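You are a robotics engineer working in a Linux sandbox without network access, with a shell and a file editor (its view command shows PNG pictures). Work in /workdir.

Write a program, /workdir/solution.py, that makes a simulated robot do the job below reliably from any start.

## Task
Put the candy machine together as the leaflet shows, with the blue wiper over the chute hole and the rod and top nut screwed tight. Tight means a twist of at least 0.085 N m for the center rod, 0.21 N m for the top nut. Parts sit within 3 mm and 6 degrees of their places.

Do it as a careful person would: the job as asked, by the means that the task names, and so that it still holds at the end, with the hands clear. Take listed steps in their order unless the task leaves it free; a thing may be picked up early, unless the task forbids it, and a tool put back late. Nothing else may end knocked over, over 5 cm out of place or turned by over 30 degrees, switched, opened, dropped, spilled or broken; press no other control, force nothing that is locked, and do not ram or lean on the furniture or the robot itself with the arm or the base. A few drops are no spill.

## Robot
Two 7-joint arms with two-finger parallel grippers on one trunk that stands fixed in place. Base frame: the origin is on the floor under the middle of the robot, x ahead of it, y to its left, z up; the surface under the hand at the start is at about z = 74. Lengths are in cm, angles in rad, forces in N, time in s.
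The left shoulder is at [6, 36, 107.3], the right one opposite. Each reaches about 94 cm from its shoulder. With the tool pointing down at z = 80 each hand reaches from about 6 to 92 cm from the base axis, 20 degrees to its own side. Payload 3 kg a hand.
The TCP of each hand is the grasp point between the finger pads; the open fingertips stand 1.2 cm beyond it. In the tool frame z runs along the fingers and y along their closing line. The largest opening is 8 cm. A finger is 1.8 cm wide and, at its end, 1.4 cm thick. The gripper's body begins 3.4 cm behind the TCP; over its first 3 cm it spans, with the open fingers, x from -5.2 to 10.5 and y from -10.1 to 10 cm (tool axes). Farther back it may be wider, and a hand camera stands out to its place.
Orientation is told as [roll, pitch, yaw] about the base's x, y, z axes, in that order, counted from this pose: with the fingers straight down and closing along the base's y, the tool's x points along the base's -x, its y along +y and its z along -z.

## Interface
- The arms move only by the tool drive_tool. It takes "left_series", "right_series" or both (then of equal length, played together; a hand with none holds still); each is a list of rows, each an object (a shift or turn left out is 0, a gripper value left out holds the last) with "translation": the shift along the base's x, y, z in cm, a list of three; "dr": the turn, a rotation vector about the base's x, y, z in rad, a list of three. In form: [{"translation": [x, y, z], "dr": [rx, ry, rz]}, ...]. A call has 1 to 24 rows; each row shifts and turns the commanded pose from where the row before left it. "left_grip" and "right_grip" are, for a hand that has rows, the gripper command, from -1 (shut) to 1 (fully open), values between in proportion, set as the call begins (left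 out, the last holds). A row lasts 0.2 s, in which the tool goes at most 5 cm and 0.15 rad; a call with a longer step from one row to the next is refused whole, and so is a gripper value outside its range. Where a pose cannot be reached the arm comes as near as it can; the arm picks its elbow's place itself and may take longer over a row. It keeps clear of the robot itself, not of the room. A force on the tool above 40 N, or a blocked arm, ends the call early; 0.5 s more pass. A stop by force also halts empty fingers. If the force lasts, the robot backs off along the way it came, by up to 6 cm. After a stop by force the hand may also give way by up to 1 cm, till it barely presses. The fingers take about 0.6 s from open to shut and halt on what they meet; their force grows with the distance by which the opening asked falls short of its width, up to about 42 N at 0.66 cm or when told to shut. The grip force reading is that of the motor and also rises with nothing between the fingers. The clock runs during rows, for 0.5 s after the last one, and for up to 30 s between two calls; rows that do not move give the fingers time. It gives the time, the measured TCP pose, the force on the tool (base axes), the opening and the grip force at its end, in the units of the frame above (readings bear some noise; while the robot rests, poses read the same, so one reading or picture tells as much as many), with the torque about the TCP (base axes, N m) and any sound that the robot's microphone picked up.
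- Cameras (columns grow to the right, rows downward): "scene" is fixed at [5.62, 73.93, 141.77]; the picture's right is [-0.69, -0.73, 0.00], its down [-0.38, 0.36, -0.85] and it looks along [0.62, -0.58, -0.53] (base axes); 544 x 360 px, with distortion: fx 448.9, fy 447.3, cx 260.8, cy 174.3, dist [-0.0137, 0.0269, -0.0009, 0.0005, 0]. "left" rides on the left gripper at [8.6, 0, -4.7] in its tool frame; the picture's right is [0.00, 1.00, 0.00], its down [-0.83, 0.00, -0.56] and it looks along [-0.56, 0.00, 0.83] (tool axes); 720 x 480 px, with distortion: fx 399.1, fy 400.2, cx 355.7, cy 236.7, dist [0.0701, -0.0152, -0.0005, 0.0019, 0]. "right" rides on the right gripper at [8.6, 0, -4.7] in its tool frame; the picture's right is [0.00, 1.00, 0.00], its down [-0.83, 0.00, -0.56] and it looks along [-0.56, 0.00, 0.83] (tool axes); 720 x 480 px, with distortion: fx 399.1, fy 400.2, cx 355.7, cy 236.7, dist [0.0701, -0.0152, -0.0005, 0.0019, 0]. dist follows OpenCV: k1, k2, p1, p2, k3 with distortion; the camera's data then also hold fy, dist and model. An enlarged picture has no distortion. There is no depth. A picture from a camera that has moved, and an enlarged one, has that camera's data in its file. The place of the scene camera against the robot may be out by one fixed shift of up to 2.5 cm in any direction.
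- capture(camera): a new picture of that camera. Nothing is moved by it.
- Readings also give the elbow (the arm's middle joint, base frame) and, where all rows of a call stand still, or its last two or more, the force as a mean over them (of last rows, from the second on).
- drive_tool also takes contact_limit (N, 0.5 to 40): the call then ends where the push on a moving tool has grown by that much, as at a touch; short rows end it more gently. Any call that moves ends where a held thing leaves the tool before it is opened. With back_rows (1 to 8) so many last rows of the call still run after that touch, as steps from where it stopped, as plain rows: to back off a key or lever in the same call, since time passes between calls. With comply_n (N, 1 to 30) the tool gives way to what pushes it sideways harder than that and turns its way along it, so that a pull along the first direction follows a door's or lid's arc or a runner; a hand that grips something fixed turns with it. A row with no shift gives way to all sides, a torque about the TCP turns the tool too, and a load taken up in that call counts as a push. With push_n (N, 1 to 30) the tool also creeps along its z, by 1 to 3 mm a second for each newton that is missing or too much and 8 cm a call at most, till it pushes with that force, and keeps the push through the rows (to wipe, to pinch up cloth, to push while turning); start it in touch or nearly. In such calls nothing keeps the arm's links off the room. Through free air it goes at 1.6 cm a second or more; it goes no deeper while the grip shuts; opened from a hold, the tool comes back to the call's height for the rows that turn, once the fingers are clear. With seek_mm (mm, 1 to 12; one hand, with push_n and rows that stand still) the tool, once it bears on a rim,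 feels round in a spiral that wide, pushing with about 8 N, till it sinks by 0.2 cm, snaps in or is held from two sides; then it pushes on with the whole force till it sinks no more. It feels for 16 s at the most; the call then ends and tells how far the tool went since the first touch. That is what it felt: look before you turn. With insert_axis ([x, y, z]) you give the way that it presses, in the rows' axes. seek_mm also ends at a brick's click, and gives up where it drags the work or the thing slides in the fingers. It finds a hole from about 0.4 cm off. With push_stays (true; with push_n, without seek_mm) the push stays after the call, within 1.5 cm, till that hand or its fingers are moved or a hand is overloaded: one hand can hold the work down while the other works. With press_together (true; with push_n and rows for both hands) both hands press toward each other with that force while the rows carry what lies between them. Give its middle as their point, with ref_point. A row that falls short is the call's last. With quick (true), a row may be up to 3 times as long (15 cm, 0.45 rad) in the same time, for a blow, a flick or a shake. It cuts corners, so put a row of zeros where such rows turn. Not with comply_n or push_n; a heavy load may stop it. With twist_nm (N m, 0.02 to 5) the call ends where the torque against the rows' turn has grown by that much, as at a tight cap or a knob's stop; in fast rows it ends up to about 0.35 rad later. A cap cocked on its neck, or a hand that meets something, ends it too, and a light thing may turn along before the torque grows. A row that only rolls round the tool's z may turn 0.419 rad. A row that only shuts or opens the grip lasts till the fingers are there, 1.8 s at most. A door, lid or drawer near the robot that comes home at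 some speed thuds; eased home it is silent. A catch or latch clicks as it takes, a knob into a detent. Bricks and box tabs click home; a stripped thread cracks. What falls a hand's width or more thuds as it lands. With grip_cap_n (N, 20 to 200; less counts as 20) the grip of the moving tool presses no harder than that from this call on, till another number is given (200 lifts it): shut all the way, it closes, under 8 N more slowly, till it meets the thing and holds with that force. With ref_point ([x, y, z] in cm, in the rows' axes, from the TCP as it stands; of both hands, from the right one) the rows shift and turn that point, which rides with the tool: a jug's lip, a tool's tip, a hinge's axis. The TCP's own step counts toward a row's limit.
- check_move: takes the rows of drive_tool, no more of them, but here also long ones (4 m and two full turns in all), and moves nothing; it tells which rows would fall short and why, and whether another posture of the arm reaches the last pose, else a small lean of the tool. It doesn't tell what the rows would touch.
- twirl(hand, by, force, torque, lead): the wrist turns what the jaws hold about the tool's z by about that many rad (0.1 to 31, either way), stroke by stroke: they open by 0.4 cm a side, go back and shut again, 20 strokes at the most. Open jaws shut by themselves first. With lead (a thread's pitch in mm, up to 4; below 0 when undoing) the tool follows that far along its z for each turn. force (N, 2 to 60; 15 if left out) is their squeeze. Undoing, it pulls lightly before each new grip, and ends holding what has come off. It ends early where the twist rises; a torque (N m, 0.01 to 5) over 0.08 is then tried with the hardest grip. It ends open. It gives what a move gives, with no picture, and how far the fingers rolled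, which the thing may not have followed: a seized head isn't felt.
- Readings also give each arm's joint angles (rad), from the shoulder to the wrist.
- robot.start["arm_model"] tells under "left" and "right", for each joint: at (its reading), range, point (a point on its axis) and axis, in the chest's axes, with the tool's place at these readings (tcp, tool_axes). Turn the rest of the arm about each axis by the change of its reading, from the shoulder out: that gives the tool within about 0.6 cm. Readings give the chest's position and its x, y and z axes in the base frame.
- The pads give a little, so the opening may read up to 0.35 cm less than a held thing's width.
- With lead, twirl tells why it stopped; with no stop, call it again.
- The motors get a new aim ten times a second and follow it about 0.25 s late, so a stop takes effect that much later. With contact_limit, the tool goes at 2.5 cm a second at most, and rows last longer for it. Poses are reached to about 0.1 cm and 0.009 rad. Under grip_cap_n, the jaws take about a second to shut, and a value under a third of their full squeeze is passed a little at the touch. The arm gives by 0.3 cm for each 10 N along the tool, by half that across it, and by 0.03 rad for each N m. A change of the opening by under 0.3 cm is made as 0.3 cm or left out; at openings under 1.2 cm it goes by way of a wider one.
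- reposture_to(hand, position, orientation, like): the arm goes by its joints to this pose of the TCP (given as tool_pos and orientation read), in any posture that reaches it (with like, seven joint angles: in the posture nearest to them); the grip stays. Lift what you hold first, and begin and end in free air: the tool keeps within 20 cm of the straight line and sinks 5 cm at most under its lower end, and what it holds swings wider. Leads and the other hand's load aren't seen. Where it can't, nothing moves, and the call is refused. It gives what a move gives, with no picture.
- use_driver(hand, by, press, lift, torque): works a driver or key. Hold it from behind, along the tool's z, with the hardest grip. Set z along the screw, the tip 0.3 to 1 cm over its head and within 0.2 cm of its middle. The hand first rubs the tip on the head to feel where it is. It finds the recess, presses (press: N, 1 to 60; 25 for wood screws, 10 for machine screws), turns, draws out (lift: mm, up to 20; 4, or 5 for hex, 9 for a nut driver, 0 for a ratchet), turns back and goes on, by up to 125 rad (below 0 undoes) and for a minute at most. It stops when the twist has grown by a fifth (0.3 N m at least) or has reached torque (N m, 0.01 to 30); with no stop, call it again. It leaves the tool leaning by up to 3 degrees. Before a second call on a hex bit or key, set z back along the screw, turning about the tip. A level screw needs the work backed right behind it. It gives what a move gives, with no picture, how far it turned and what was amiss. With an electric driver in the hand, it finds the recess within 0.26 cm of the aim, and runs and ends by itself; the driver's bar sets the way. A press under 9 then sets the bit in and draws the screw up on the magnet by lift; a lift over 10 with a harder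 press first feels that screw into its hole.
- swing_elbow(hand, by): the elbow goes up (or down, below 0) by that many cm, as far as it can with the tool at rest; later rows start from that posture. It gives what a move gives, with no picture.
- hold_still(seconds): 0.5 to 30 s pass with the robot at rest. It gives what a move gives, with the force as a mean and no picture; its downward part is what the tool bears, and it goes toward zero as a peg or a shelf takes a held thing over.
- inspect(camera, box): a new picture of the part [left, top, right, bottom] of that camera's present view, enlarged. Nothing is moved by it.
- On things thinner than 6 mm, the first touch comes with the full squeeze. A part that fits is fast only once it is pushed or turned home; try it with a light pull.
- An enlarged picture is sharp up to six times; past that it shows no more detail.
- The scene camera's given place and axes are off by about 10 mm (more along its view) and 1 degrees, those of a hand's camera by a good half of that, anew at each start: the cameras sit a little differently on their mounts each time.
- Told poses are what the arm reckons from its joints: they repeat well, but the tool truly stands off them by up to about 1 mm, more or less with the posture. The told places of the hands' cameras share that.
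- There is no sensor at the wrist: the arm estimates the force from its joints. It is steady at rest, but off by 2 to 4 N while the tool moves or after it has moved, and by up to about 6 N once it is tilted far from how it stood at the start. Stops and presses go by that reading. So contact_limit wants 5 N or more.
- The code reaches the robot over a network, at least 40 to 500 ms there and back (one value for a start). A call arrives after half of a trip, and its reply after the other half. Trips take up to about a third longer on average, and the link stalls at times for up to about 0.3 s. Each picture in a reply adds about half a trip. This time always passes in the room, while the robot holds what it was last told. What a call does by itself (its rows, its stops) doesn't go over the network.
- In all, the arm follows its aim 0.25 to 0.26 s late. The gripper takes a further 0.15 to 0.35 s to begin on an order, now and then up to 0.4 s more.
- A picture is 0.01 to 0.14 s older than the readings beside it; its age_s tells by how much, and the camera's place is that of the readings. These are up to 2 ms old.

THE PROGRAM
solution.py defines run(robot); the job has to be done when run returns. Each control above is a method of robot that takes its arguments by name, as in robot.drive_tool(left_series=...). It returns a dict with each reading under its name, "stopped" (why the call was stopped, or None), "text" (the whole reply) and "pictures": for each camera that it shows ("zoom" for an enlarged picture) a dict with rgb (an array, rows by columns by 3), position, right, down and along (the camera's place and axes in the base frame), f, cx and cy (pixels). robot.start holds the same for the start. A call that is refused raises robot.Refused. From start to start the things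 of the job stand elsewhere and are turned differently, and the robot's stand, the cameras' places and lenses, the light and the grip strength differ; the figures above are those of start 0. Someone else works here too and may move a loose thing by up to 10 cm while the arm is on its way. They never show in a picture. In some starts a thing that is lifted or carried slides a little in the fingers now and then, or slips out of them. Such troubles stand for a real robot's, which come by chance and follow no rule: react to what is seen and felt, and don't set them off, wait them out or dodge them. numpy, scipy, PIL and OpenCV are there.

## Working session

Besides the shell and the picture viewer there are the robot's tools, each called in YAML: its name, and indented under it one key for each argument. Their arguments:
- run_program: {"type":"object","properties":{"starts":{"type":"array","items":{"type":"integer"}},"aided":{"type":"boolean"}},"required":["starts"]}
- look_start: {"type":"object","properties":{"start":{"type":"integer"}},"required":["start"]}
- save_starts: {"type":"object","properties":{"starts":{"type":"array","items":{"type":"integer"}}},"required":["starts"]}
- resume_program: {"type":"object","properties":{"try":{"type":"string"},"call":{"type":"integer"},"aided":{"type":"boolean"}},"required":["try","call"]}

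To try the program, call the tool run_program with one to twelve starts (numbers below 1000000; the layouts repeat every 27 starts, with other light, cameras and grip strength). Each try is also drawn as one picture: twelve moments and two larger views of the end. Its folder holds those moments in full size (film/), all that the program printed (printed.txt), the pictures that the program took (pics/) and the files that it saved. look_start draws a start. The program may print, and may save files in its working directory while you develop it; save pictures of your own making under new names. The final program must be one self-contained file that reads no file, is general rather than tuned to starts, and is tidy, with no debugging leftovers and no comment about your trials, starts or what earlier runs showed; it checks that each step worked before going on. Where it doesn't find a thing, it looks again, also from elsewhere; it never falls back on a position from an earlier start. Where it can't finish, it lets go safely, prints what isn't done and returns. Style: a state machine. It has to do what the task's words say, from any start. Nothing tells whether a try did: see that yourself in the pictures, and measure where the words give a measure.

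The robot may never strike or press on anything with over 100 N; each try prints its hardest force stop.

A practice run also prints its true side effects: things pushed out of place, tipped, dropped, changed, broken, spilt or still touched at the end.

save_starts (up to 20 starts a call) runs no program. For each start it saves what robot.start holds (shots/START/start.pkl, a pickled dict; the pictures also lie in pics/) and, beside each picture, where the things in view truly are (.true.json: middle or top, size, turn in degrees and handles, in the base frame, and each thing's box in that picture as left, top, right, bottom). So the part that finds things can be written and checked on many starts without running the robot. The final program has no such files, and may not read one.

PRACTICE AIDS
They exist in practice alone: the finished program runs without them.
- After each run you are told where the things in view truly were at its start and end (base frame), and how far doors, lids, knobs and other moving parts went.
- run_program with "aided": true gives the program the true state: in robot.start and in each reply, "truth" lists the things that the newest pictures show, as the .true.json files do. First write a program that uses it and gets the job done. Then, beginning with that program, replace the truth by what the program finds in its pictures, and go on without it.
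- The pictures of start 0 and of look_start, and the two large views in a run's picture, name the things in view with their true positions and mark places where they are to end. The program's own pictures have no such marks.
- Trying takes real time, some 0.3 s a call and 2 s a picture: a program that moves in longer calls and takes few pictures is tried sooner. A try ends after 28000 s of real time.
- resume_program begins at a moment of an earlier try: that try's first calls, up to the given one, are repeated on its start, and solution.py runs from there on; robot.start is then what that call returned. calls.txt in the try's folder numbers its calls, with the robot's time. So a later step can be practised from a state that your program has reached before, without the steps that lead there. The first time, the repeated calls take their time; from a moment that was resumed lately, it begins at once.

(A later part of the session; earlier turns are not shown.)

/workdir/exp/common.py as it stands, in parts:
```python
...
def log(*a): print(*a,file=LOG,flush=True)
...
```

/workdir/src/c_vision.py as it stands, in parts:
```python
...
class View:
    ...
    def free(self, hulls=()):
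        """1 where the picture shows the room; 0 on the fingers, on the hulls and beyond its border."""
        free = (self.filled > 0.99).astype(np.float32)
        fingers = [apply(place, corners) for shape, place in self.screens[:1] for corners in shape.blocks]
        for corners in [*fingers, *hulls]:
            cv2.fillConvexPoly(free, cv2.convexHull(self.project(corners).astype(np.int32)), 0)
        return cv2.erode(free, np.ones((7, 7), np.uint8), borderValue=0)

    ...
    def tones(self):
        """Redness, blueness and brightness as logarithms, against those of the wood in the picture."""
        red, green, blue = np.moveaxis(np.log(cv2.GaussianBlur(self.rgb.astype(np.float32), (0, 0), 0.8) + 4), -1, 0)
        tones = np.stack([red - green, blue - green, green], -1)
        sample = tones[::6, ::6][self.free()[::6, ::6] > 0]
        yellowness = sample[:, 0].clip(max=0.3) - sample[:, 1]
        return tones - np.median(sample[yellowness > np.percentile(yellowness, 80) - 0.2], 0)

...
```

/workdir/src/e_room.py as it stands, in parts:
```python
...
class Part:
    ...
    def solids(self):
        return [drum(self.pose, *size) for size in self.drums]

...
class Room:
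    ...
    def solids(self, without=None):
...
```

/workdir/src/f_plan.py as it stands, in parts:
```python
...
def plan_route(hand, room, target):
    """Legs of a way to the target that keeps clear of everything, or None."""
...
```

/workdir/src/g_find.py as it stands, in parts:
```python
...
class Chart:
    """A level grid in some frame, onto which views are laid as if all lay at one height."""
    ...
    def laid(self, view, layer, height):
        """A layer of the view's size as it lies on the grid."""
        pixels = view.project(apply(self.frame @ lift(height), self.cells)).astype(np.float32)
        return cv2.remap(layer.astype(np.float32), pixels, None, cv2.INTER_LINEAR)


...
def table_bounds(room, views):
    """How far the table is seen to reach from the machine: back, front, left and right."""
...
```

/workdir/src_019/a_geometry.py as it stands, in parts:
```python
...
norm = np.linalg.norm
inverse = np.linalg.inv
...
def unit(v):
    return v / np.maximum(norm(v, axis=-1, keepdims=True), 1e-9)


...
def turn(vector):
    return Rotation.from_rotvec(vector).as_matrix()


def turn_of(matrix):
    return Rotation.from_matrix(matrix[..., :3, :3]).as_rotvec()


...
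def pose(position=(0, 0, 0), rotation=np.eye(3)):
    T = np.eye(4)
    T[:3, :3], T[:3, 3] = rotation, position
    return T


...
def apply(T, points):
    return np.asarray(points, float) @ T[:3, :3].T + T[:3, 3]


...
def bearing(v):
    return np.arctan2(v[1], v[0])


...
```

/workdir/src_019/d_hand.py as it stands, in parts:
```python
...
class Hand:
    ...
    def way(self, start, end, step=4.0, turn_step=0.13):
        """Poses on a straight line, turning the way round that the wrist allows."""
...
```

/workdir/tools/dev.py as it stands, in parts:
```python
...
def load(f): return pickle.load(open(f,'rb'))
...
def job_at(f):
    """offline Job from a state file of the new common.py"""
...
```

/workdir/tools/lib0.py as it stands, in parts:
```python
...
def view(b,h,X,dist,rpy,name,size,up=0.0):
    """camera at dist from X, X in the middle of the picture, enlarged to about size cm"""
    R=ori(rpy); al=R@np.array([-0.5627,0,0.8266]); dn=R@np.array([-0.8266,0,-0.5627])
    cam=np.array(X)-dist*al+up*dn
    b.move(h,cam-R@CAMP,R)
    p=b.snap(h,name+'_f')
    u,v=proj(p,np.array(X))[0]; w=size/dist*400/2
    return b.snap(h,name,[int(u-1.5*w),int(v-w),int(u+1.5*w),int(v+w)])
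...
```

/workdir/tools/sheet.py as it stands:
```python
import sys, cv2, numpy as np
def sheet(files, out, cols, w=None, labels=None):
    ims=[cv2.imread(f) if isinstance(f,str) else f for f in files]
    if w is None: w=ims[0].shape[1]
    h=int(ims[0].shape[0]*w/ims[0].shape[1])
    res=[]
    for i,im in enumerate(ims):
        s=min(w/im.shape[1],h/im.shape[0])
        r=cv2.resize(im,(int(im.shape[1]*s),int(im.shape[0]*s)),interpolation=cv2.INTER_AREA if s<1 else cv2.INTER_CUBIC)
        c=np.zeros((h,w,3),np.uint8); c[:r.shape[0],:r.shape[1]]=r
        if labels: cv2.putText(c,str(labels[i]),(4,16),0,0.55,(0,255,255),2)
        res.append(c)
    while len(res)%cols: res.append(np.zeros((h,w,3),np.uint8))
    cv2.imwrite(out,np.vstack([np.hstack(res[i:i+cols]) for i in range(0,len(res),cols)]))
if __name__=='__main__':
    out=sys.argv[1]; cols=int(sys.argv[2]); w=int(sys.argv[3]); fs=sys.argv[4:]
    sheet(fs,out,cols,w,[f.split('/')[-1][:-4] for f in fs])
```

```bash
cd /workdir; for n in 27 29 30 40 53; do echo "#### $n"; grep -n -m1 "blocked" runs/022_start$n/log.txt | cut -d: -f1 | while read k; do awk -v k=$k 'NR>=k-40 && NR<=k+3' runs/022_start$n/log.txt | grep -E " go |blocked|swing_elbow|==" | tail -5 | cut -c1-330; done; python - <<E
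import pickle
s=pickle.load(open('runs/022_start$n/start.state','rb'))
print(s['chest position'],s['chest axes'])
E
done; cat tools/truth.py; ls shots
```

```text
#### 27
== RECOVER nut call 608 t=970
    r go True [ 60.1   9.  109.7] lean 4 yaw -0 off 0.06 swing 12 j=[ 0.9  0.6 -0.4  1.2  0.2  1.5  0.6]
    r drive13  c622 t=989 at [ 44.66 -25.75 111.65] w=1.51 g=0 F=[-1.  -0.2  0.3] M=[ 0.01 -0.23  0.04] off [ 3.64  8.26 -0.66] STOP stopped in row 12 (right hand): the arm was blocked (forearm on something outside) ['the right forearm leant on something, up to 59 N', 'stops so far: 1']
!! TROUBLE the right hand was stopped on its way: stopped in row 12 (right hand): the arm was blocked (forearm on something outside); the commanded pose is now the measured one
== RECOVER nut call 622 t=989
[0.02, -0.01, 107.31] [[1.0, 0.0, 0.0], [0.0, 1.0, 0.0], [0.0, 0.0, 1.0]]
#### 29
    r go True [61.3 11.8 84.2] lean 30 yaw -18 off 0.14 swing 14 j=[ 1.1  0.8 -0.4  1.6 -0.3  0.6  1.4]
== CHECK dish call 937 t=1492
== CHOOSE dish call 943 t=1497
== FINISH dish call 943 t=1497
    r drive17  c947 t=1506 at [ 44.79 -23.59 107.  ] w=7.94 g=0 F=[ 1.  -0.4  0.5] M=[-0.04  0.25  0.19] off [ 3.79 10.39 -5.29] STOP stopped in row 15 (right hand): the arm was blocked ['the right forearm leant on something, up to 24 N', 'stops so far: 1']
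[0.0, 0.02, 107.29] [[1.0, 0.0, 0.0], [0.0, 1.0, 0.0], [0.0, 0.0, 1.0]]
#### 30
== RECOVER  call 132 t=183
== SURVEY  call 134 t=187
    r drive28  c136 t=192 at [ 35.71 -32.95 106.09] w=7.98 g=0 F=[ 0.7 -0.5 -1. ] M=[-0.09  0.03 -0.22] off [-5.29  1.05 -6.21] STOP stopped in row 18 (right hand): the arm was blocked ['the right forearm leant on something, up to 35 N', 'stops so far: 1']
!! TROUBLE the right hand was stopped on its way: stopped in row 18 (right hand): the arm was blocked; the commanded pose is now the measured one
== RECOVER  call 136 t=192
[0.0, -0.0, 107.3] [[1.0, 0.0, 0.0], [0.0, 1.0, 0.0], [0.0, 0.0, 1.0]]
#### 40
== CHOOSE  call 126 t=162
== PICK gear call 126 t=162
    r drive14  c129 t=177 at [ 43.63 -32.36 110.64] w=7.96 g=0 F=[0.4 0.1 2. ] M=[0.17 0.08 0.17] off [ 2.62  1.64 -1.67] STOP stopped in row 14 (right hand): the arm was blocked (forearm on something outside) ['the right forearm leant on something, up to 41 N', 'hardest press of base, trunk or arm so far: 34 N', 'stops so far: 
!! TROUBLE the right hand was stopped on its way: stopped in row 14 (right hand): the arm was blocked (forearm on something outside); the commanded pose is now the measured one
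== RECOVER gear call 129 t=177
[0.01, -0.0, 107.31] [[1.0, 0.0, 0.0], [0.0, 1.0, 0.0], [0.0, 0.0, 1.0]]
#### 53
    r go True [61.2 11.6 84.1] lean 31 yaw -29 off 0.09 swing 16 j=[ 1.1  0.9 -0.4  1.6 -0.3  0.7  1.6]
== CHECK dish call 998 t=1599
== CHOOSE dish call 1004 t=1604
== FINISH dish call 1004 t=1604
    r drive18  c1006 t=1609 at [ 42.   -31.69 111.12] w=6.48 g=0 F=[ 0.8 -1.8  1. ] M=[0.32 0.12 0.01] off [ 0.99  2.31 -1.17] STOP stopped in row 18 (right hand): the arm was blocked ['the right forearm leant on something, up to 23 N', 'stops so far: 1']
[0.01, 0.0, 107.29] [[1.0, 0.0, 0.0], [0.0, 1.0, 0.0], [0.0, 0.0, 1.0]]
import json,pickle,glob
def truth(s):
    T={}
    for f in glob.glob(f'/workdir/shots/{s}/pics/*.true.json'):
        for t in json.load(open(f))['things']: T[t['name']]=t
    return T
0
1
10
11
12
13
14
15
16
17
18
19
2
20
21
22
23
24
25
26
3
4
5
6
7
8
9
```

```bash
cd /workdir; ls runs/022_start30 | grep -v -E "^[vfks][0-9]" | head -20; ls runs/022_start30/film; python - <<E
import pickle,json
s=pickle.load(open('runs/022_start30/start.state','rb'))
print(s['arm_model']['right'])
print(json.load(open('shots/3/pics/000_scene.true.json')) if 0 else '')
E
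ls shots/3 shots/3/pics
```

```text
calls.txt
film
film.png
log.txt
pics
printed.txt
solution.py
start.state
00_0s.png
01_16s.png
02_33s.png
03_50s.png
04_69s.png
05_84s.png
06_110s.png
07_132s.png
08_164s.png
09_205s.png
10_241s.png
11_285s.png
{'at': [0.07138, -0.2611, 0.0665, 2.2602, 0.01868, 1.14145, 0.12793], 'range': [[-2.86234, 2.86234], [-1.72788, 1.72788], [-2.86234, 2.86234], [0.10472, 3.03687], [-2.86234, 2.86234], [-0.57596, 3.12414], [-3.64774, 2.07694]], 'point': [[6.0, -36.0, 0.0], [6.0, -36.0, 0.0], [-2.14, -36.58, 30.53], [5.76, -35.47, 32.65], [43.78, -30.43, 24.19], [43.78, -30.43, 24.19], [52.51, -29.31, 13.49]], 'axis': [[0.0, 0.0, 1.0], [-0.0713, 0.9975, 0.0], [-0.2575, -0.0184, 0.9661], [-0.1352, 0.9907, -0.0172], [0.9021, 0.1159, -0.4158], [-0.1274, 0.9918, -0.0001], [0.0006, 0.0, -1.0]], 'slides': [False, False, False, False, False, False, False], 'tcp': [52.52, -29.31, 3.49], 'tool_axes': [[-1.0, 0.0002, -0.0006], [0.0002, 1.0, 0.0], [0.0006, 0.0, -1.0]]}

shots/3:
pics
start.pkl

shots/3/pics:
000_left.json
000_left.png
000_left.true.json
000_right.json
000_right.png
000_right.true.json
000_scene.json
000_scene.png
000_scene.true.json
```

View /workdir/runs/022_start30/film.png

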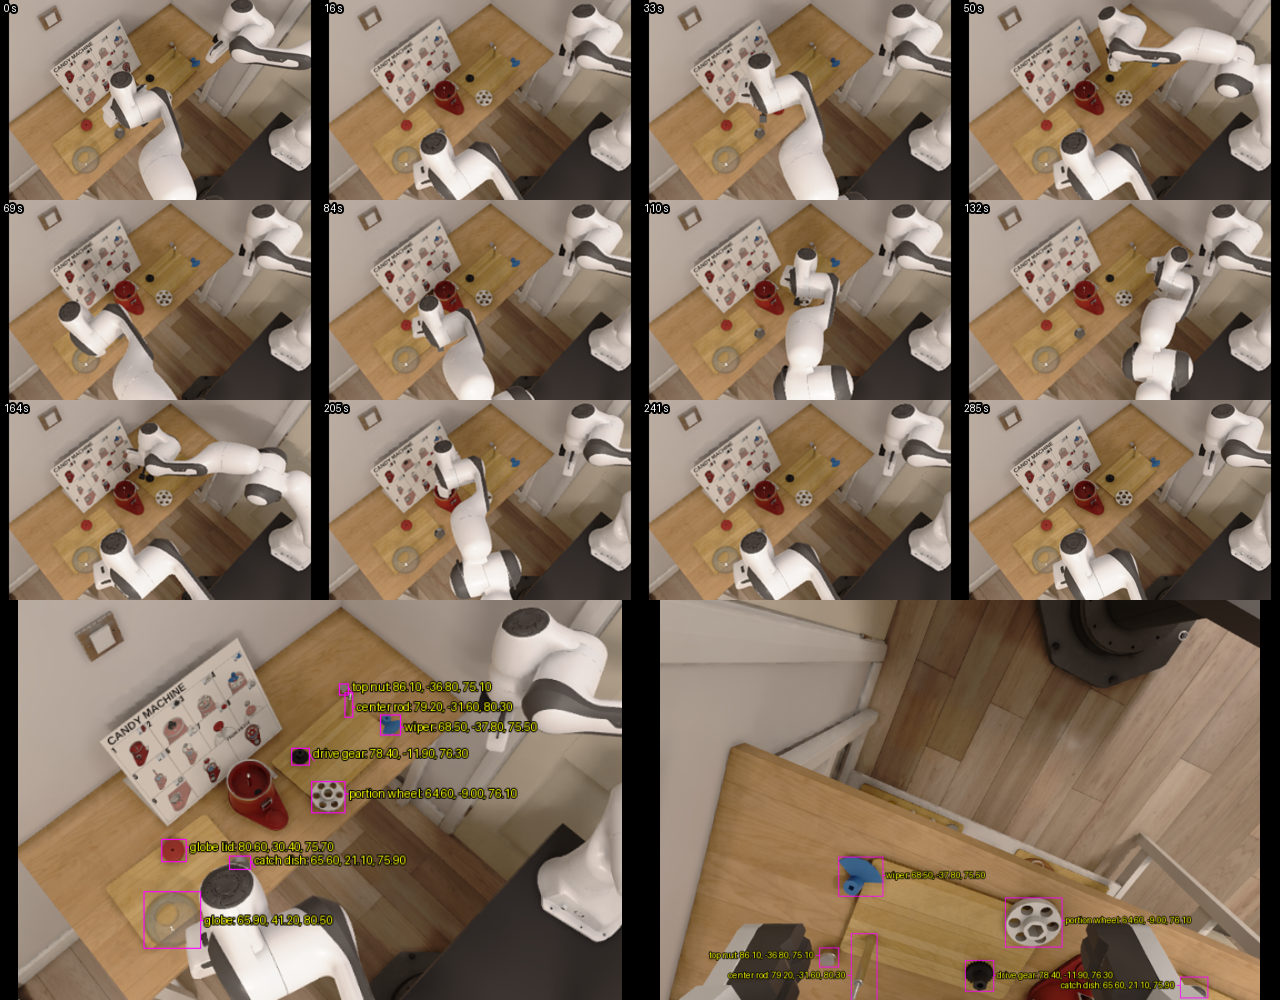

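```bash
cd /workdir; cat runs/022_start30/printed.txt | head -20; sed -n 1,30p runs/022_start30/calls.txt | cut -c1-200; grep -E " go |blocked|swing_elbow|==|TROUBLE| > " runs/022_start30/log.txt | cut -c1-220 | head -70
```

```text
survey: no way leads to the next place
survey: the right hand was stopped on its way: stopped in row 18 (right hand): the arm was blocked; the commanded pose is now the measured one
survey: the right hand was stopped on its way: stopped in row 2 (right hand): the arm was blocked (forearm on something outside); the commanded pose is now the measured one
survey: the right hand was stopped on its way: stopped in row 3 (right hand): the arm was blocked; the commanded pose is now the measured one
survey: the right hand was stopped on its way: stopped in row 3 (right hand): the arm was blocked; the commanded pose is now the measured one
survey: the right hand was stopped on its way: stopped in row 4 (right hand): the arm was blocked; the commanded pose is now the measured one
survey: the right hand was stopped on its way: stopped in row 2 (right hand): the arm was blocked; the commanded pose is now the measured one
not done: the gear is not in its place
not done: the wheel is not in its place
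not done: the wiper is not in its place
not done: the rod is not in its place
not done: the globe is not in its place
not done: the lid is not in its place
not done: the nut is not in its place
not done: the dish is not in its place
1 1.0 s drive_tool
2 3.0 s drive_tool
3 3.9 s drive_tool
4 5.0 s hold_still
5 5.2 s inspect
6 5.3 s inspect
7 6.9 s drive_tool
8 8.0 s hold_still
9 8.1 s inspect
10 9.6 s drive_tool
11 10.8 s hold_still
12 10.9 s inspect
13 13.1 s drive_tool
14 13.9 s drive_tool
15 15.5 s drive_tool
16 16.3 s drive_tool
17 17.4 s hold_still
18 17.6 s inspect
19 17.8 s inspect
20 19.3 s drive_tool
21 20.4 s hold_still
22 20.5 s inspect
23 21.9 s drive_tool
24 23.0 s hold_still
25 23.1 s inspect
26 25.3 s drive_tool
27 25.4 s check_move
28 26.5 s drive_tool
29 27.6 s hold_still
30 27.8 s capture
== PREPARE  call 0 t=0
== SURVEY  call 26 t=25
 > find_machine
    l go True [ 41.   34.  112.3] lean 11 yaw -25 off 0.02 swing 1 j=[ 0.1 -0.5 -0.   2.4 -0.1  1.4 -0.3]
 > measure_machine
    l go True [ 62.6  15.7 111. ] lean 4 yaw -45 off 0.07 swing 1 j=[ 0.3  0.2  0.1  1.7 -0.1  1.3 -0.4]
    l go True [74.1  3.4 96.4] lean 4 yaw 30 off 0.09 swing 2 j=[ 0.4  0.8 -0.   1.1  0.1  1.3  0.9]
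 > survey
 > sweep
    l go True [ 41.   34.  112.3] lean 11 yaw -25 off 0.04 swing 4 j=[ 0.3 -0.5 -0.2  2.4 -0.1  1.4 -0.3]
    r go True [ 70.9 -34.5 103. ] lean 14 yaw 15 off 0.06 swing 1 j=[ 0.1  0.5 -0.   1.4 -0.   1.5 -0.2]
    r go True [ 71.5 -12.7 103. ] lean 14 yaw 30 off 0.04 swing 3 j=[ 0.3  0.7  0.1  1.1 -0.1  1.6 -0.1]
    r go True [ 41.  -34.  112.3] lean 11 yaw 25 off 0.05 swing 1 j=[ 0.1 -0.5 -0.   2.4 -0.1  1.4 -0.3]
    l go True [ 71.   22.8 102.9] lean 14 yaw -30 off 0.09 swing 3 j=[ 0.3  0.6 -0.1  1.3 -0.   1.5 -0.3]
    l go True [ 70.5  44.4 102.9] lean 14 yaw -15 off 0.02 swing 6 j=[ 0.1  0.5 -0.2  1.4  0.   1.4 -0.4]
 > find_part globe
    l go True [ 56.8  43.4 105.1] lean 4 yaw -15 off 0.05 swing 1 j=[ 0.1 -0.  -0.2  2.2 -0.   1.1 -0.4]
    l go True [ 63.5  32.3 105.1] lean 4 yaw 75 off 0.01 swing 1 j=[ 0.2  0.1 -0.2  2.   0.1  1.1  1.3]
 > find_part lid
    l go True [79.5 25.2 93.9] lean 4 yaw 75 off 0.05 swing 7 j=[ 0.2  0.8 -0.1  1.3  0.2  1.1  1.3]
    l go True [75.4 31.7 93.9] lean 4 yaw -15 off 0.05 swing 2 j=[ 0.   0.6  0.1  1.5 -0.1  1.1 -0.2]
 > find_part dish
    l go True [61.1 23.4 93.8] lean 4 yaw -30 off 0.08 swing 2 j=[ 0.1  0.3  0.2  2.1 -0.1  0.9 -0.2]
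    l go True [68.2 25.6 93.8] lean 4 yaw -120 off 0.06 swing 8 j=[-0.1  0.4  0.3  1.9 -0.3  0.8 -1.8]
 > find_part wheel
    l go True [ 41.   34.  112.3] lean 11 yaw -25 off 0.02 swing 7 j=[-0.2 -0.5  0.3  2.4  0.1  1.4 -0.4]
    r go True [ 60.2 -14.1  97. ] lean 4 yaw 45 off 0.07 swing 2 j=[ 0.3  0.3  0.1  2.  -0.1  1.  -0.4]
    r go True [ 41.  -34.  112.3] lean 11 yaw 25 off 0.06 swing 1 j=[ 0.1 -0.5 -0.   2.4 -0.1  1.4 -0.3]
    l go True [61.2 -3.1 96.9] lean 4 yaw -60 off 0.06 swing 18 j=[ 0.2  0.6  0.5  1.6 -0.3  1.1 -0.2]
 > find_part wiper
    l go True [ 41.   34.  112.3] lean 11 yaw -25 off 0.07 swing 8 j=[-0.2 -0.6  0.3  2.4  0.1  1.4 -0.5]
    r go True [ 62.4 -27.1  95.2] lean 6 yaw -75 off 0.07 swing 4 j=[-0.1  0.2  0.2  2.1 -0.2  0.8  1.6]
    r go True [ 41.  -34.  112.3] lean 11 yaw 25 off 0.06 swing 1 j=[ 0.1 -0.5 -0.   2.4 -0.1  1.4 -0.3]
    l swing_elbow {'by': 20} c107 t=130 at [ 55.48 -27.41  92.91] w=8.02 g=0 F=[ 0.1 -0.7  0.8] M=[-0.09 -0.03 -0.03] stopped=None | []
    l go True [ 55.5 -27.4  92.9] lean 16 yaw -45 off 0.02 swing 24 j=[ 0.6  0.9  0.4  1.2 -0.5  0.8  0.4]
 > find_part gear
    l go True [ 41.   34.  112.3] lean 11 yaw -25 off 0.08 swing 5 j=[-0.1 -0.5  0.2  2.4  0.   1.4 -0.4]
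    r go True [ 74.2 -14.7  93.8] lean 4 yaw 30 off 0.05 swing 3 j=[ 0.3  0.7  0.1  1.4 -0.1  1.1 -0.2]
    r go True [75.6 -8.  93.8] lean 4 yaw -60 off 0.05 swing 7 j=[ 0.5  0.8 -0.1  1.2  0.2  1.2  1.3]
 > find_part rod
    r go True [ 76.8 -24.3 103.1] lean 4 yaw -75 off 0.08 swing 8 j=[ 0.3  0.6 -0.2  1.3  0.2  1.2  1.4]
    r go True [ 65.7 -24.4  99. ] lean 16 yaw -30 off 0.08 swing 2 j=[ 0.4  0.2 -0.2  2.1 -0.2  0.7  0.9]
 > find_part nut
    r go True [ 83.4 -28.3  89.5] lean 16 yaw -75 off 0.08 swing 14 j=[ 0.3  1.  -0.3  1.1 -0.   1.1  1.5]
!! TROUBLE no way leads to the next place
== RECOVER  call 132 t=183
 > withdraw
 > withdraw
== SURVEY  call 134 t=187
 > find_machine
 > measure_machine
    r drive28  c136 t=192 at [ 35.71 -32.95 106.09] w=7.98 g=0 F=[ 0.7 -0.5 -1. ] M=[-0.09  0.03 -0.22] off [-5.29  1.05 -6.21] STOP stopped in row 18 (right hand): the arm was blocked ['the right forearm leant on someth
!! TROUBLE the right hand was stopped on its way: stopped in row 18 (right hand): the arm was blocked; the commanded pose is now the measured one
== RECOVER  call 136 t=192
 > withdraw
 > withdraw
== SURVEY  call 136 t=192
 > find_machine
 > measure_machine
    r go True [ 41.  -34.  112.3] lean 11 yaw 25 off 0.03 swing 18 j=[ 0.8 -0.6 -0.6  2.4 -0.3  1.5 -0. ]
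    l go True [ 67.9  13.9 110.9] lean 4 yaw -45 off 0.09 swing 7 j=[ 0.1  0.4  0.3  1.4 -0.2  1.4 -0.4]
    l go True [74.1  3.3 96.4] lean 4 yaw 30 off 0.06 swing 6 j=[ 0.3  0.8  0.1  1.1 -0.   1.3  1. ]
 > survey
 > sweep
    l go True [ 41.   34.  112.3] lean 11 yaw -25 off 0.09 swing 0 j=[ 0.1 -0.5  0.   2.4 -0.1  1.4 -0.3]
    r drive25  c152 t=213 at [ 39.23 -34.07 112.23] w=7.98 g=0 F=[ 0.6  0.3 -0.7] M=[ 0.06  0.12 -0.11] off [-31.41 -10.1   10.58] STOP stopped in row 2 (right hand): the arm was blocked (forearm on something outside) ['
!! TROUBLE the right hand was stopped on its way: stopped in row 2 (right hand): the arm was blocked (forearm on something outside); the commanded pose is now the measured one
== RECOVER  call 152 t=213
 > withdraw
 > withdraw
```

```bash
cd /workdir; cat > /tmp/elb.py <<'E'
from dev import *
import re
def fk(model,chest,q):
    T=np.eye(4); pts=[]
    for p,a,q0,qi in zip(model['point'],model['axis'],model['at'],q):
        pts.append(apply(T,p)+chest)
        T=T@pose(p)@pose(rotation=turn(np.array(a)*(qi-q0)))@pose(-np.array(p))
    return np.array(pts),apply(T,model['tcp'])+chest
for n in (27,28,29,30,31,33,35,40,43,46,49,53):
    run=f'/workdir/runs/022_start{n}'
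    st=load(run+'/start.state'); fs=sorted(glob.glob(run+'/s*_*.state'))
    S=load(fs[-1]); frame=S['objs'][2]['frame']; b=S['objs'][2]['bounds']
    m=st['arm_model']['right']; ch=np.array(st['chest position'])
    rows=[]
    for l in open(run+'/log.txt'):
        g=re.match(r'\s+r go True \[(.*?)\].*j=\[(.*)\]',l)
        if g:
            q=np.array(g[2].split(),float); P,t=fk(m,ch,q)
            rows.append((apply(inverse(frame),P[3])[1],apply(inverse(frame),P[4])[1],q,np.array(g[1].split(),float)))
    sh=apply(inverse(frame),ch+m['point'][0])
    print(n,'bounds',b,'shoulder in frame',sh.round(1),'yaw',round(np.degrees(bearing(frame[:3,0]))%360-180))
    rows.sort(key=lambda r:-r[0])
    for r in rows[:3]: print('    elbow y %.1f wrist y %.1f'%r[:2],r[2],r[3])
    for f in fs:
        if 'recover' in f or 'finish' in f:
            o=load(f)['objs'][4]; y=apply(inverse(frame),o['elbow'])
            if y[1]>50: print('   ',f.split('/')[-1],y.round(1),o['joints'])
E
tools/py /tmp/elb.py
```

```text
27 bounds (-30.75, 26.75, -55.0, 65.0) shoulder in frame [68.2 46.  33.3] yaw 0
    elbow y 53.5 wrist y 43.7 [ 0.5 -0.6 -0.3  2.4 -0.2  1.5 -0.2] [ 41.  -34.  112.3]
    elbow y 53.5 wrist y 43.7 [ 0.5 -0.6 -0.3  2.4 -0.2  1.5 -0.2] [ 41.  -34.  112.3]
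    elbow y 52.6 wrist y 46.6 [ 0.4 -0.6 -0.3  2.4 -0.2  1.5 -0.2] [ 41.  -34.  112.3]
    s0140_recover_gear.state [76.2 52.5 64.3] [ 0.456 -0.559 -0.304  2.423 -0.204  1.452 -0.182]
    s0622_recover_nut.state [70.  52.8 65.2] [ 0.789 -0.421 -0.456  2.309 -0.187  1.396  0.079]
    s0624_recover_nut.state [71.4 52.8 65.1] [ 0.696 -0.449 -0.403  2.342 -0.187  1.412  0.014]
    s0626_recover_nut.state [72.8 52.5 65. ] [ 0.607 -0.473 -0.353  2.367 -0.187  1.421 -0.044]
    s0628_recover_nut.state [74.2 53.5 64.5] [ 0.585 -0.522 -0.37   2.395 -0.211  1.442 -0.089]
    s0630_finish_nut.state [74.4 52.8 64.6] [ 0.536 -0.517 -0.333  2.398 -0.199  1.44  -0.11 ]
28 bounds (-30.5, 22.25, -54.75, 60.5) shoulder in frame [44.3 36.6 33.2] yaw -45
    elbow y 48.6 wrist y 16.4 [ 0.5 -0.6 -0.4  2.4 -0.2  1.5 -0.2] [ 41.  -34.  112.3]
    elbow y 44.2 wrist y 26.3 [ 0.2 -0.4 -0.6  2.7 -0.3  0.9  0.4] [ 41.3 -50.2  97.4]
    elbow y 43.7 wrist y 13.0 [ 0.2 -0.5 -0.1  2.4 -0.1  1.4 -0.3] [ 41.  -34.  112.3]
29 bounds (-30.5, 22.5, -55.0, 65.0) shoulder in frame [67.7 46.6 33.4] yaw 0
    elbow y 49.0 wrist y 44.2 [ 0.2 -0.5 -0.1  2.4 -0.1  1.4 -0.3] [ 41.  -34.  112.3]
    elbow y 47.4 wrist y 46.9 [-0.1  0.3  0.1  1.9 -0.1  0.9 -1.9] [ 68.8 -32.9  95.8]
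    elbow y 47.4 wrist y 43.3 [ 0.1 -0.5 -0.   2.4 -0.1  1.4 -0.3] [ 41.  -34.  112.3]
30 bounds (-30.75, 31.5, -55.0, 42.5) shoulder in frame [73.1 41.1 33.3] yaw 0
    elbow y 53.1 wrist y 40.9 [ 0.8 -0.6 -0.6  2.4 -0.3  1.5 -0. ] [ 41.  -34.  112.3]
    elbow y 51.8 wrist y 40.4 [ 0.7 -0.6 -0.5  2.4 -0.3  1.5 -0.1] [ 41.  -34.  112.3]
    elbow y 51.8 wrist y 40.4 [ 0.7 -0.6 -0.5  2.4 -0.3  1.5 -0.1] [ 41.  -34.  112.3]
    s0136_recover_.state [85.5 52.5 61.3] [ 0.574 -0.775 -0.349  2.726 -0.375  1.314  0.621]
    s0152_recover_.state [81.3 52.6 62.7] [ 0.679 -0.661 -0.475  2.454 -0.309  1.511 -0.056]
    s0170_recover_.state [84.3 53.7 61.2] [ 0.641 -0.768 -0.428  2.529 -0.311  1.546 -0.045]
    s0188_recover_.state [85.1 53.7 60.9] [ 0.621 -0.791 -0.407  2.55  -0.304  1.546 -0.045]
    s0206_recover_.state [86.2 53.8 60.4] [ 0.599 -0.824 -0.382  2.573 -0.298  1.56  -0.047]
    s0208_finish_.state [86.2 53.7 60.4] [ 0.599 -0.82  -0.382  2.571 -0.297  1.56  -0.047]
31 bounds (-30.5, 27.25, -55.0, 65.0) shoulder in frame [68.1 46.1 33.3] yaw 0
    elbow y 51.6 wrist y 47.8 [-0.4  0.5  0.4  2.1  0.3  0.5 -1.7] [ 63.9 -34.1  82.4]
    elbow y 48.4 wrist y 43.9 [ 0.2 -0.5 -0.1  2.4 -0.1  1.4 -0.3] [ 41.  -34.  112.3]
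    elbow y 47.1 wrist y 42.5 [-0.2  0.3  0.3  2.  -0.1  0.8 -3.2] [ 66.7 -30.1  96.5]
33 bounds (-30.75, 31.75, -41.0, 65.0) shoulder in frame [73.1 35.9 33.2] yaw 0
    elbow y 45.1 wrist y 34.5 [ 0.6 -0.6 -0.4  2.4 -0.3  1.5 -0.1] [ 41.  -34.  112.3]
    elbow y 43.2 wrist y 47.0 [-0.4  0.6  0.3  1.5 -0.3  1.  -1.8] [ 76.2 -46.1  93.3]
    elbow y 42.4 wrist y 42.0 [-0.3  0.9  0.3  1.4 -0.1  1.1 -1. ] [ 75.6 -42.9  83.5]
35 bounds (-30.5, 16.25, -55.0, 65.0) shoulder in frame [72.8 41.2 33.4] yaw 0
    elbow y 48.8 wrist y 38.8 [ 0.5 -0.6 -0.3  2.4 -0.2  1.5 -0.2] [ 41.  -34.  112.3]
    elbow y 47.9 wrist y 41.7 [ 0.4 -0.6 -0.3  2.4 -0.2  1.4 -0.2] [ 41.  -34.  112.3]
    elbow y 46.7 wrist y 40.7 [ 0.4 -0.5 -0.3  2.4 -0.2  1.5 -0.2] [ 41.  -34.  112.3]
40 bounds (-30.5, 22.5, -55.0, 65.0) shoulder in frame [73.1 46.1 33.3] yaw 0
    elbow y 53.6 wrist y 43.7 [ 0.5 -0.6 -0.3  2.4 -0.2  1.5 -0.2] [ 41.  -34.  112.3]
    elbow y 53.6 wrist y 43.7 [ 0.5 -0.6 -0.3  2.4 -0.2  1.5 -0.2] [ 41.  -34.  112.3]
    elbow y 53.6 wrist y 43.7 [ 0.5 -0.6 -0.3  2.4 -0.2  1.5 -0.2] [ 41.  -34.  112.3]
    s0129_recover_gear.state [78.2 52.5 64.9] [ 0.541 -0.478 -0.363  2.398 -0.211  1.374 -0.059]
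    s0131_recover_gear.state [80.2 52.4 64.6] [ 0.466 -0.529 -0.305  2.421 -0.202  1.415 -0.145]
43 bounds (-30.75, 31.75, -55.0, 65.0) shoulder in frame [72.9 41.2 33.3] yaw 0
    elbow y 53.3 wrist y 41.0 [ 0.8 -0.6 -0.6  2.4 -0.3  1.5 -0. ] [ 41.  -34.  112.3]
    elbow y 48.8 wrist y 38.9 [ 0.5 -0.6 -0.3  2.4 -0.2  1.5 -0.2] [ 41.  -34.  112.3]
    elbow y 48.8 wrist y 38.9 [ 0.5 -0.6 -0.3  2.4 -0.2  1.5 -0.2] [ 41.  -34.  112.3]
46 bounds (-30.75, 27.0, -55.0, 65.25) shoulder in frame [68.2 46.  33.3] yaw 0
    elbow y 47.0 wrist y 42.5 [-0.2  0.3  0.3  2.  -0.2  0.9 -1.9] [ 67.5 -32.   96.7]
    elbow y 46.7 wrist y 43.0 [ 0.1 -0.5 -0.   2.4 -0.1  1.4 -0.3] [ 41.  -34.  112.3]
    elbow y 46.7 wrist y 43.0 [ 0.1 -0.5 -0.   2.4 -0.1  1.4 -0.3] [ 41.  -34.  112.3]
49 bounds (-30.25, 31.75, -55.0, 65.0) shoulder in frame [73.  36.2 33.3] yaw 0
    elbow y 44.2 wrist y 49.2 [-0.4  0.7  0.3  1.3 -0.2  1.3 -0.4] [ 76.8 -49.5 100.5]
    elbow y 42.5 wrist y 47.0 [-0.3  0.7  0.2  1.3 -0.1  1.3 -0.4] [ 76.8 -49.5 100.5]
    elbow y 42.5 wrist y 47.0 [-0.3  0.7  0.2  1.3 -0.2  1.3 -0.4] [ 76.8 -49.5 100.5]
53 bounds (-30.5, 27.75, -55.0, 65.0) shoulder in frame [68.1 41.  33.5] yaw 0
    elbow y 47.5 wrist y 48.6 [-0.4  0.6  0.4  1.4 -0.3  1.2 -1.7] [ 77.2 -40.  102.5]
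    elbow y 45.5 wrist y 42.4 [-0.3  0.8  0.5  1.1 -0.4  1.3 -2.9] [ 82.8 -32.4 102.5]
    elbow y 43.6 wrist y 35.2 [-0.3  0.5  0.5  1.7 -0.4  0.9 -1.7] [ 72.2 -29.8  93.2]
```

```bash
cd /workdir; cat > /tmp/ik.py <<'E'
from dev import *
import re
def fk(model,chest,q):
    T=np.eye(4); pts=[]; ax=[]
    for p,a,q0,qi in zip(model['point'],model['axis'],model['at'],q):
        pts.append(apply(T,p)+chest); ax.append(T[:3,:3]@unit(np.array(a)))
        T=T@pose(p)@pose(rotation=turn(unit(np.array(a))*(qi-q0)))@pose(-np.array(p))
    tool=pose(chest)@T@pose(model['tcp'],np.array(model['tool_axes']).T)
    return np.array(pts),np.array(ax),tool
def track(m,ch,q,path,W=np.ones(7),k=0,q0=None):
    out=[]
    for T in path:
        for it in range(3):
            P,A,tool=fk(m,ch,q)
            J=np.r_[np.cross(A,tool[:3,3]-P).T/100,A.T]
            e=np.r_[(T-tool)[:3,3]/100,turn_of(T@inverse(tool))]
            Ji=W[:,None]*np.linalg.pinv(J*W)
            q=q+Ji@e
            if k and it==0: q=q+(np.eye(7)-Ji@J)@(k*(q0-q))
        out.append(q)
    return np.array(out)
if __name__=='__main__':
  cases=[]
  for n in (27,29,30,31,35,40,46,53):
    run=f'/workdir/runs/022_start{n}'
    job=job_at(sorted(glob.glob(run+'/s*_*.state'))[2]); st=job.robot.start; ch=np.array(st['chest position']); room=job.room
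    last={}
    for l in open(run+'/log.txt'):
        if l.startswith('== CHOOSE'): break
        if 'swing_elbow' in l: last.pop(l.split()[0],None); last['skip']=1
        g=re.match(r'\s+(.) go True \[(.*?)\] lean (\d+) yaw (\S+).*j=\[(.*)\]',l)
        if g:
            side=g[1]; hand=job.worker.hands[side=='r']; m=st['arm_model'][hand.side]
            q=np.array(g[5].split(),float); T=fk(m,ch,q)[2]; T[:3,3]=np.array(g[2].split(),float)
            q=track(m,ch,q,[T])[0]
            if side in last and not last.pop('skip',0):
                q0,T0=last[side]; hand.pose=T0; c=plan_route(hand,room,T)
                if c:
                    path=[X for a,b in itertools.pairwise([T0,*c]) if not np.allclose(a,b) for X in hand.way(a,b)]
                    cases.append((m,ch,q0,path,q))
            last[side]=q,T
  pickle.dump(cases,open('/tmp/ikcases.pkl','wb'))
  print(len(cases))
  for k in (0,0.01,0.03,0.06):
    E=np.array([track(m,ch,q0,path,k=k,q0=np.array(m['at']))[-1]-q for m,ch,q0,path,q in cases])
    print(k,np.sqrt((E**2).mean(0)),abs(E).max(0))
E
tools/py /tmp/ik.py
```

```text
211Traceback (most recent call last):
  File "/tmp/ik.py", line 45, in <module>
    E=np.array([track(m,ch,q0,path,k=k,q0=np.array(m['at']))[-1]-q for m,ch,q0,path,q in cases])
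                ~~~~~~~~~~~~~~~~~~~~~~~~~~~~~~~~~~~~~~~~~~~~^^^^
IndexError: index -1 is out of bounds for axis 0 with size 0
```

```bash
cd /workdir; cat > /tmp/tb.py <<'E'
from dev import *
ims=[]
for n in (30,33,35,28):
    run=f'/workdir/runs/022_start{n}'
    job=job_at(sorted(glob.glob(run+'/s*_*.state'))[2]); room=job.room; views=job.worker.overview
    for p in room.parts: p.pose=None
    chart = Chart(room.frame, -45, 45, -90, 90)
    frees = [view.free(solid.corners for solid in room.solids()) for view in views]
    seen = sum(chart.laid(view, free, 0) for view, free in zip(views, frees))
    rgb = sum(chart.laid(view, free[...,None]*view.rgb, 0) for view, free in zip(views, frees))/np.maximum(seen,.5)[...,None]
    bl = sum(chart.laid(view, free*view.tones[...,1], 0) for view, free in zip(views, frees))/np.maximum(seen,.5)
    im=rgb[...,::-1].astype(np.uint8).copy(); b=table_bounds(room,views); print(n,b)
    im2=cv2.cvtColor(np.clip(128+400*bl,0,255).astype(np.uint8),cv2.COLOR_GRAY2BGR)
    for I in (im,im2): cv2.rectangle(I,(int((b[2]+90)*4),int((b[0]+45)*4)),(int((b[3]+90)*4),int((b[1]+45)*4)),(0,255,0))
    ims.append(np.concatenate([im,im2],1))
cv2.imwrite('/tmp/a.png',np.concatenate(ims))
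E
tools/py /tmp/tb.py
```

```text
30 (-30.75, 31.75, -55.0, 42.5)
33 (-30.75, 31.75, -41.0, 65.0)
35 (-30.5, 16.25, -55.0, 65.0)
28 (-30.5, 22.25, -54.75, 60.5)
```

```bash
cd /workdir; sed -i 's/cases.append((m,ch,q0,path,q))/path and cases.append((m,ch,q0,path,q))/' /tmp/ik.py; tools/py /tmp/ik.py
```

```text
209
0 [0.034 0.006 0.035 0.001 0.018 0.003 0.013] [0.138 0.061 0.117 0.006 0.066 0.031 0.074]
0.01 [0.032 0.004 0.034 0.001 0.018 0.002 0.012] [0.122 0.032 0.103 0.004 0.063 0.019 0.05 ]
0.03 [0.045 0.007 0.048 0.001 0.028 0.004 0.018] [0.215 0.064 0.17  0.007 0.11  0.032 0.1  ]
0.06 [0.069 0.01  0.075 0.001 0.043 0.006 0.028] [0.404 0.098 0.326 0.01  0.161 0.048 0.178]
```

View /tmp/a.png

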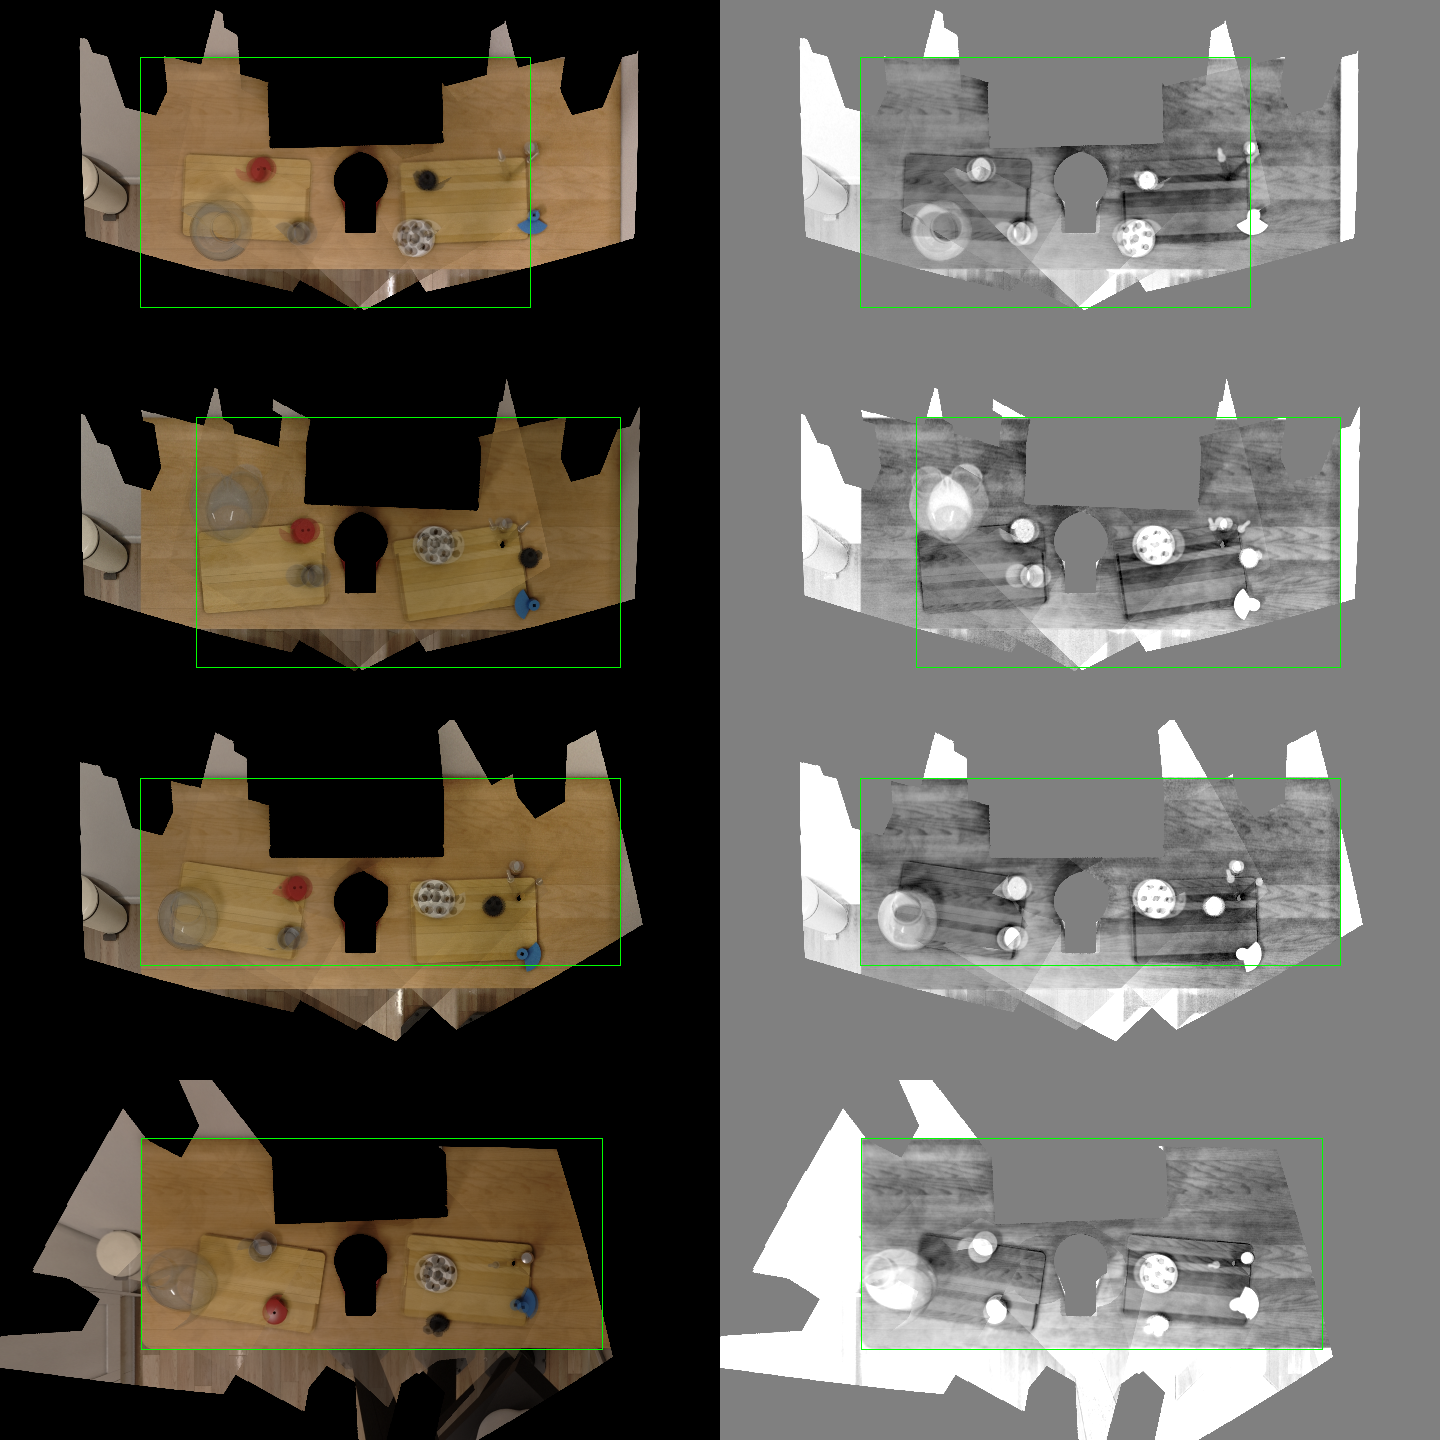

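```bash
cd /workdir; cat > /tmp/tb.py <<'E'
from dev import *
import warnings; warnings.simplefilter('ignore')
def table_bounds(room, views, dbg=None):
    chart = Chart(room.frame, -45, 45, -90, 90)
    frees = [view.free(solid.corners for solid in room.solids()) for view in views]
    seen = sum(chart.laid(view, free, 0) for view, free in zip(views, frees))[..., None]
    tones = sum(chart.laid(view, free[..., None] * view.tones / [0.08, 0.13, 0.3], 0) for view, free in zip(views, frees))
    tones = np.where(seen > 0.5, tones / np.maximum(seen, 0.5), np.nan)
    x, y = chart.cells[:, 0, 0], chart.cells[0, :, 1]
    bounds = []
    for places, lines in ((x, tones[:, abs(y) < 50]), (y, tones[abs(x) < 25].swapaxes(0, 1))):
        steps = norm(np.roll(lines, 3, 0) - np.roll(lines, -3, 0), axis=-1)
        profile = np.array([np.nanpercentile(line, 25) if np.isfinite(line).sum() > 20 else 9 for line in steps])
        for outward in (-1, 1):
            p=profile[outward*places>16][::outward]; q=places[outward*places>16][::outward]
            true={(0,-1):-30.7,(0,1):22.2,(1,-1):-55,(1,1):65}[(int(places is y),outward)]
            dbg.append('in %.2f at %.2f'%(p[(abs(q)<abs(true)-1.5)&(p<9)].max(),p[abs(q-true)<1.2].max()))
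    return bounds
for run in sorted(glob.glob('/workdir/runs/019_*')+glob.glob('/workdir/runs/022_*')):
    try: job=job_at(sorted(glob.glob(run+'/s*_*.state'))[2])
    except Exception as e: print(run,e); continue
    room=job.room; views=job.worker.overview
    for p in room.parts: p.pose=None
    d=[]; table_bounds(room,views,d); print(run[-11:],' | '.join(d))
E
tools/py /tmp/tb.py
```

```text
/019_start0 in 0.68 at 5.01 | in 0.24 at 1.87 | in 0.18 at 1.69 | in 0.39 at 4.75
/019_start1 in 0.71 at 4.39 | in 0.20 at 1.28 | in 0.25 at 2.37 | in 0.38 at 9.00
/019_start2 in 0.65 at 4.64 | in 0.18 at 1.86 | in 0.22 at 1.74 | in 0.43 at 4.80
019_start22 in 0.50 at 4.08 | in 0.20 at 1.52 | in 0.31 at 1.66 | in 0.57 at 4.51
/019_start6 in 0.48 at 4.50 | in 0.26 at 1.51 | in 0.19 at 1.61 | in 0.42 at 4.56
/019_start9 in 0.52 at 4.33 | in 0.28 at 1.81 | in 0.22 at 1.94 | in 0.42 at 4.68
022_start27 in 0.57 at 4.71 | in 0.26 at 1.62 | in 0.24 at 1.68 | in 0.39 at 4.48
022_start28 in 0.72 at 4.69 | in 0.20 at 1.43 | in 0.23 at 3.08 | in 0.30 at 9.00
022_start29 in 0.70 at 4.20 | in 0.22 at 1.89 | in 0.23 at 1.61 | in 0.47 at 4.68
022_start30 in 0.45 at 3.64 | in 0.20 at 1.46 | in 0.17 at 1.66 | in 0.37 at 3.91
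022_start31 in 0.49 at 3.73 | in 0.16 at 1.57 | in 0.16 at 1.60 | in 0.42 at 3.93
022_start33 in 0.55 at 4.48 | in 0.31 at 1.58 | in 0.24 at 1.68 | in 0.38 at 4.58
022_start35 in 0.62 at 4.45 | in 0.17 at 1.49 | in 0.20 at 1.64 | in 0.44 at 4.26
022_start40 in 0.61 at 4.56 | in 0.15 at 1.57 | in 0.36 at 1.60 | in 0.42 at 4.50
022_start43 in 0.41 at 3.44 | in 0.17 at 1.45 | in 0.55 at 1.63 | in 0.30 at 3.63
022_start46 in 0.41 at 3.44 | in 0.14 at 1.57 | in 0.14 at 1.72 | in 0.32 at 3.64
022_start49 in 0.49 at 3.93 | in 0.20 at 1.55 | in 0.48 at 1.78 | in 0.47 at 4.01
022_start53 in 0.56 at 4.74 | in 0.21 at 1.72 | in 0.20 at 1.80 | in 0.38 at 4.70
```

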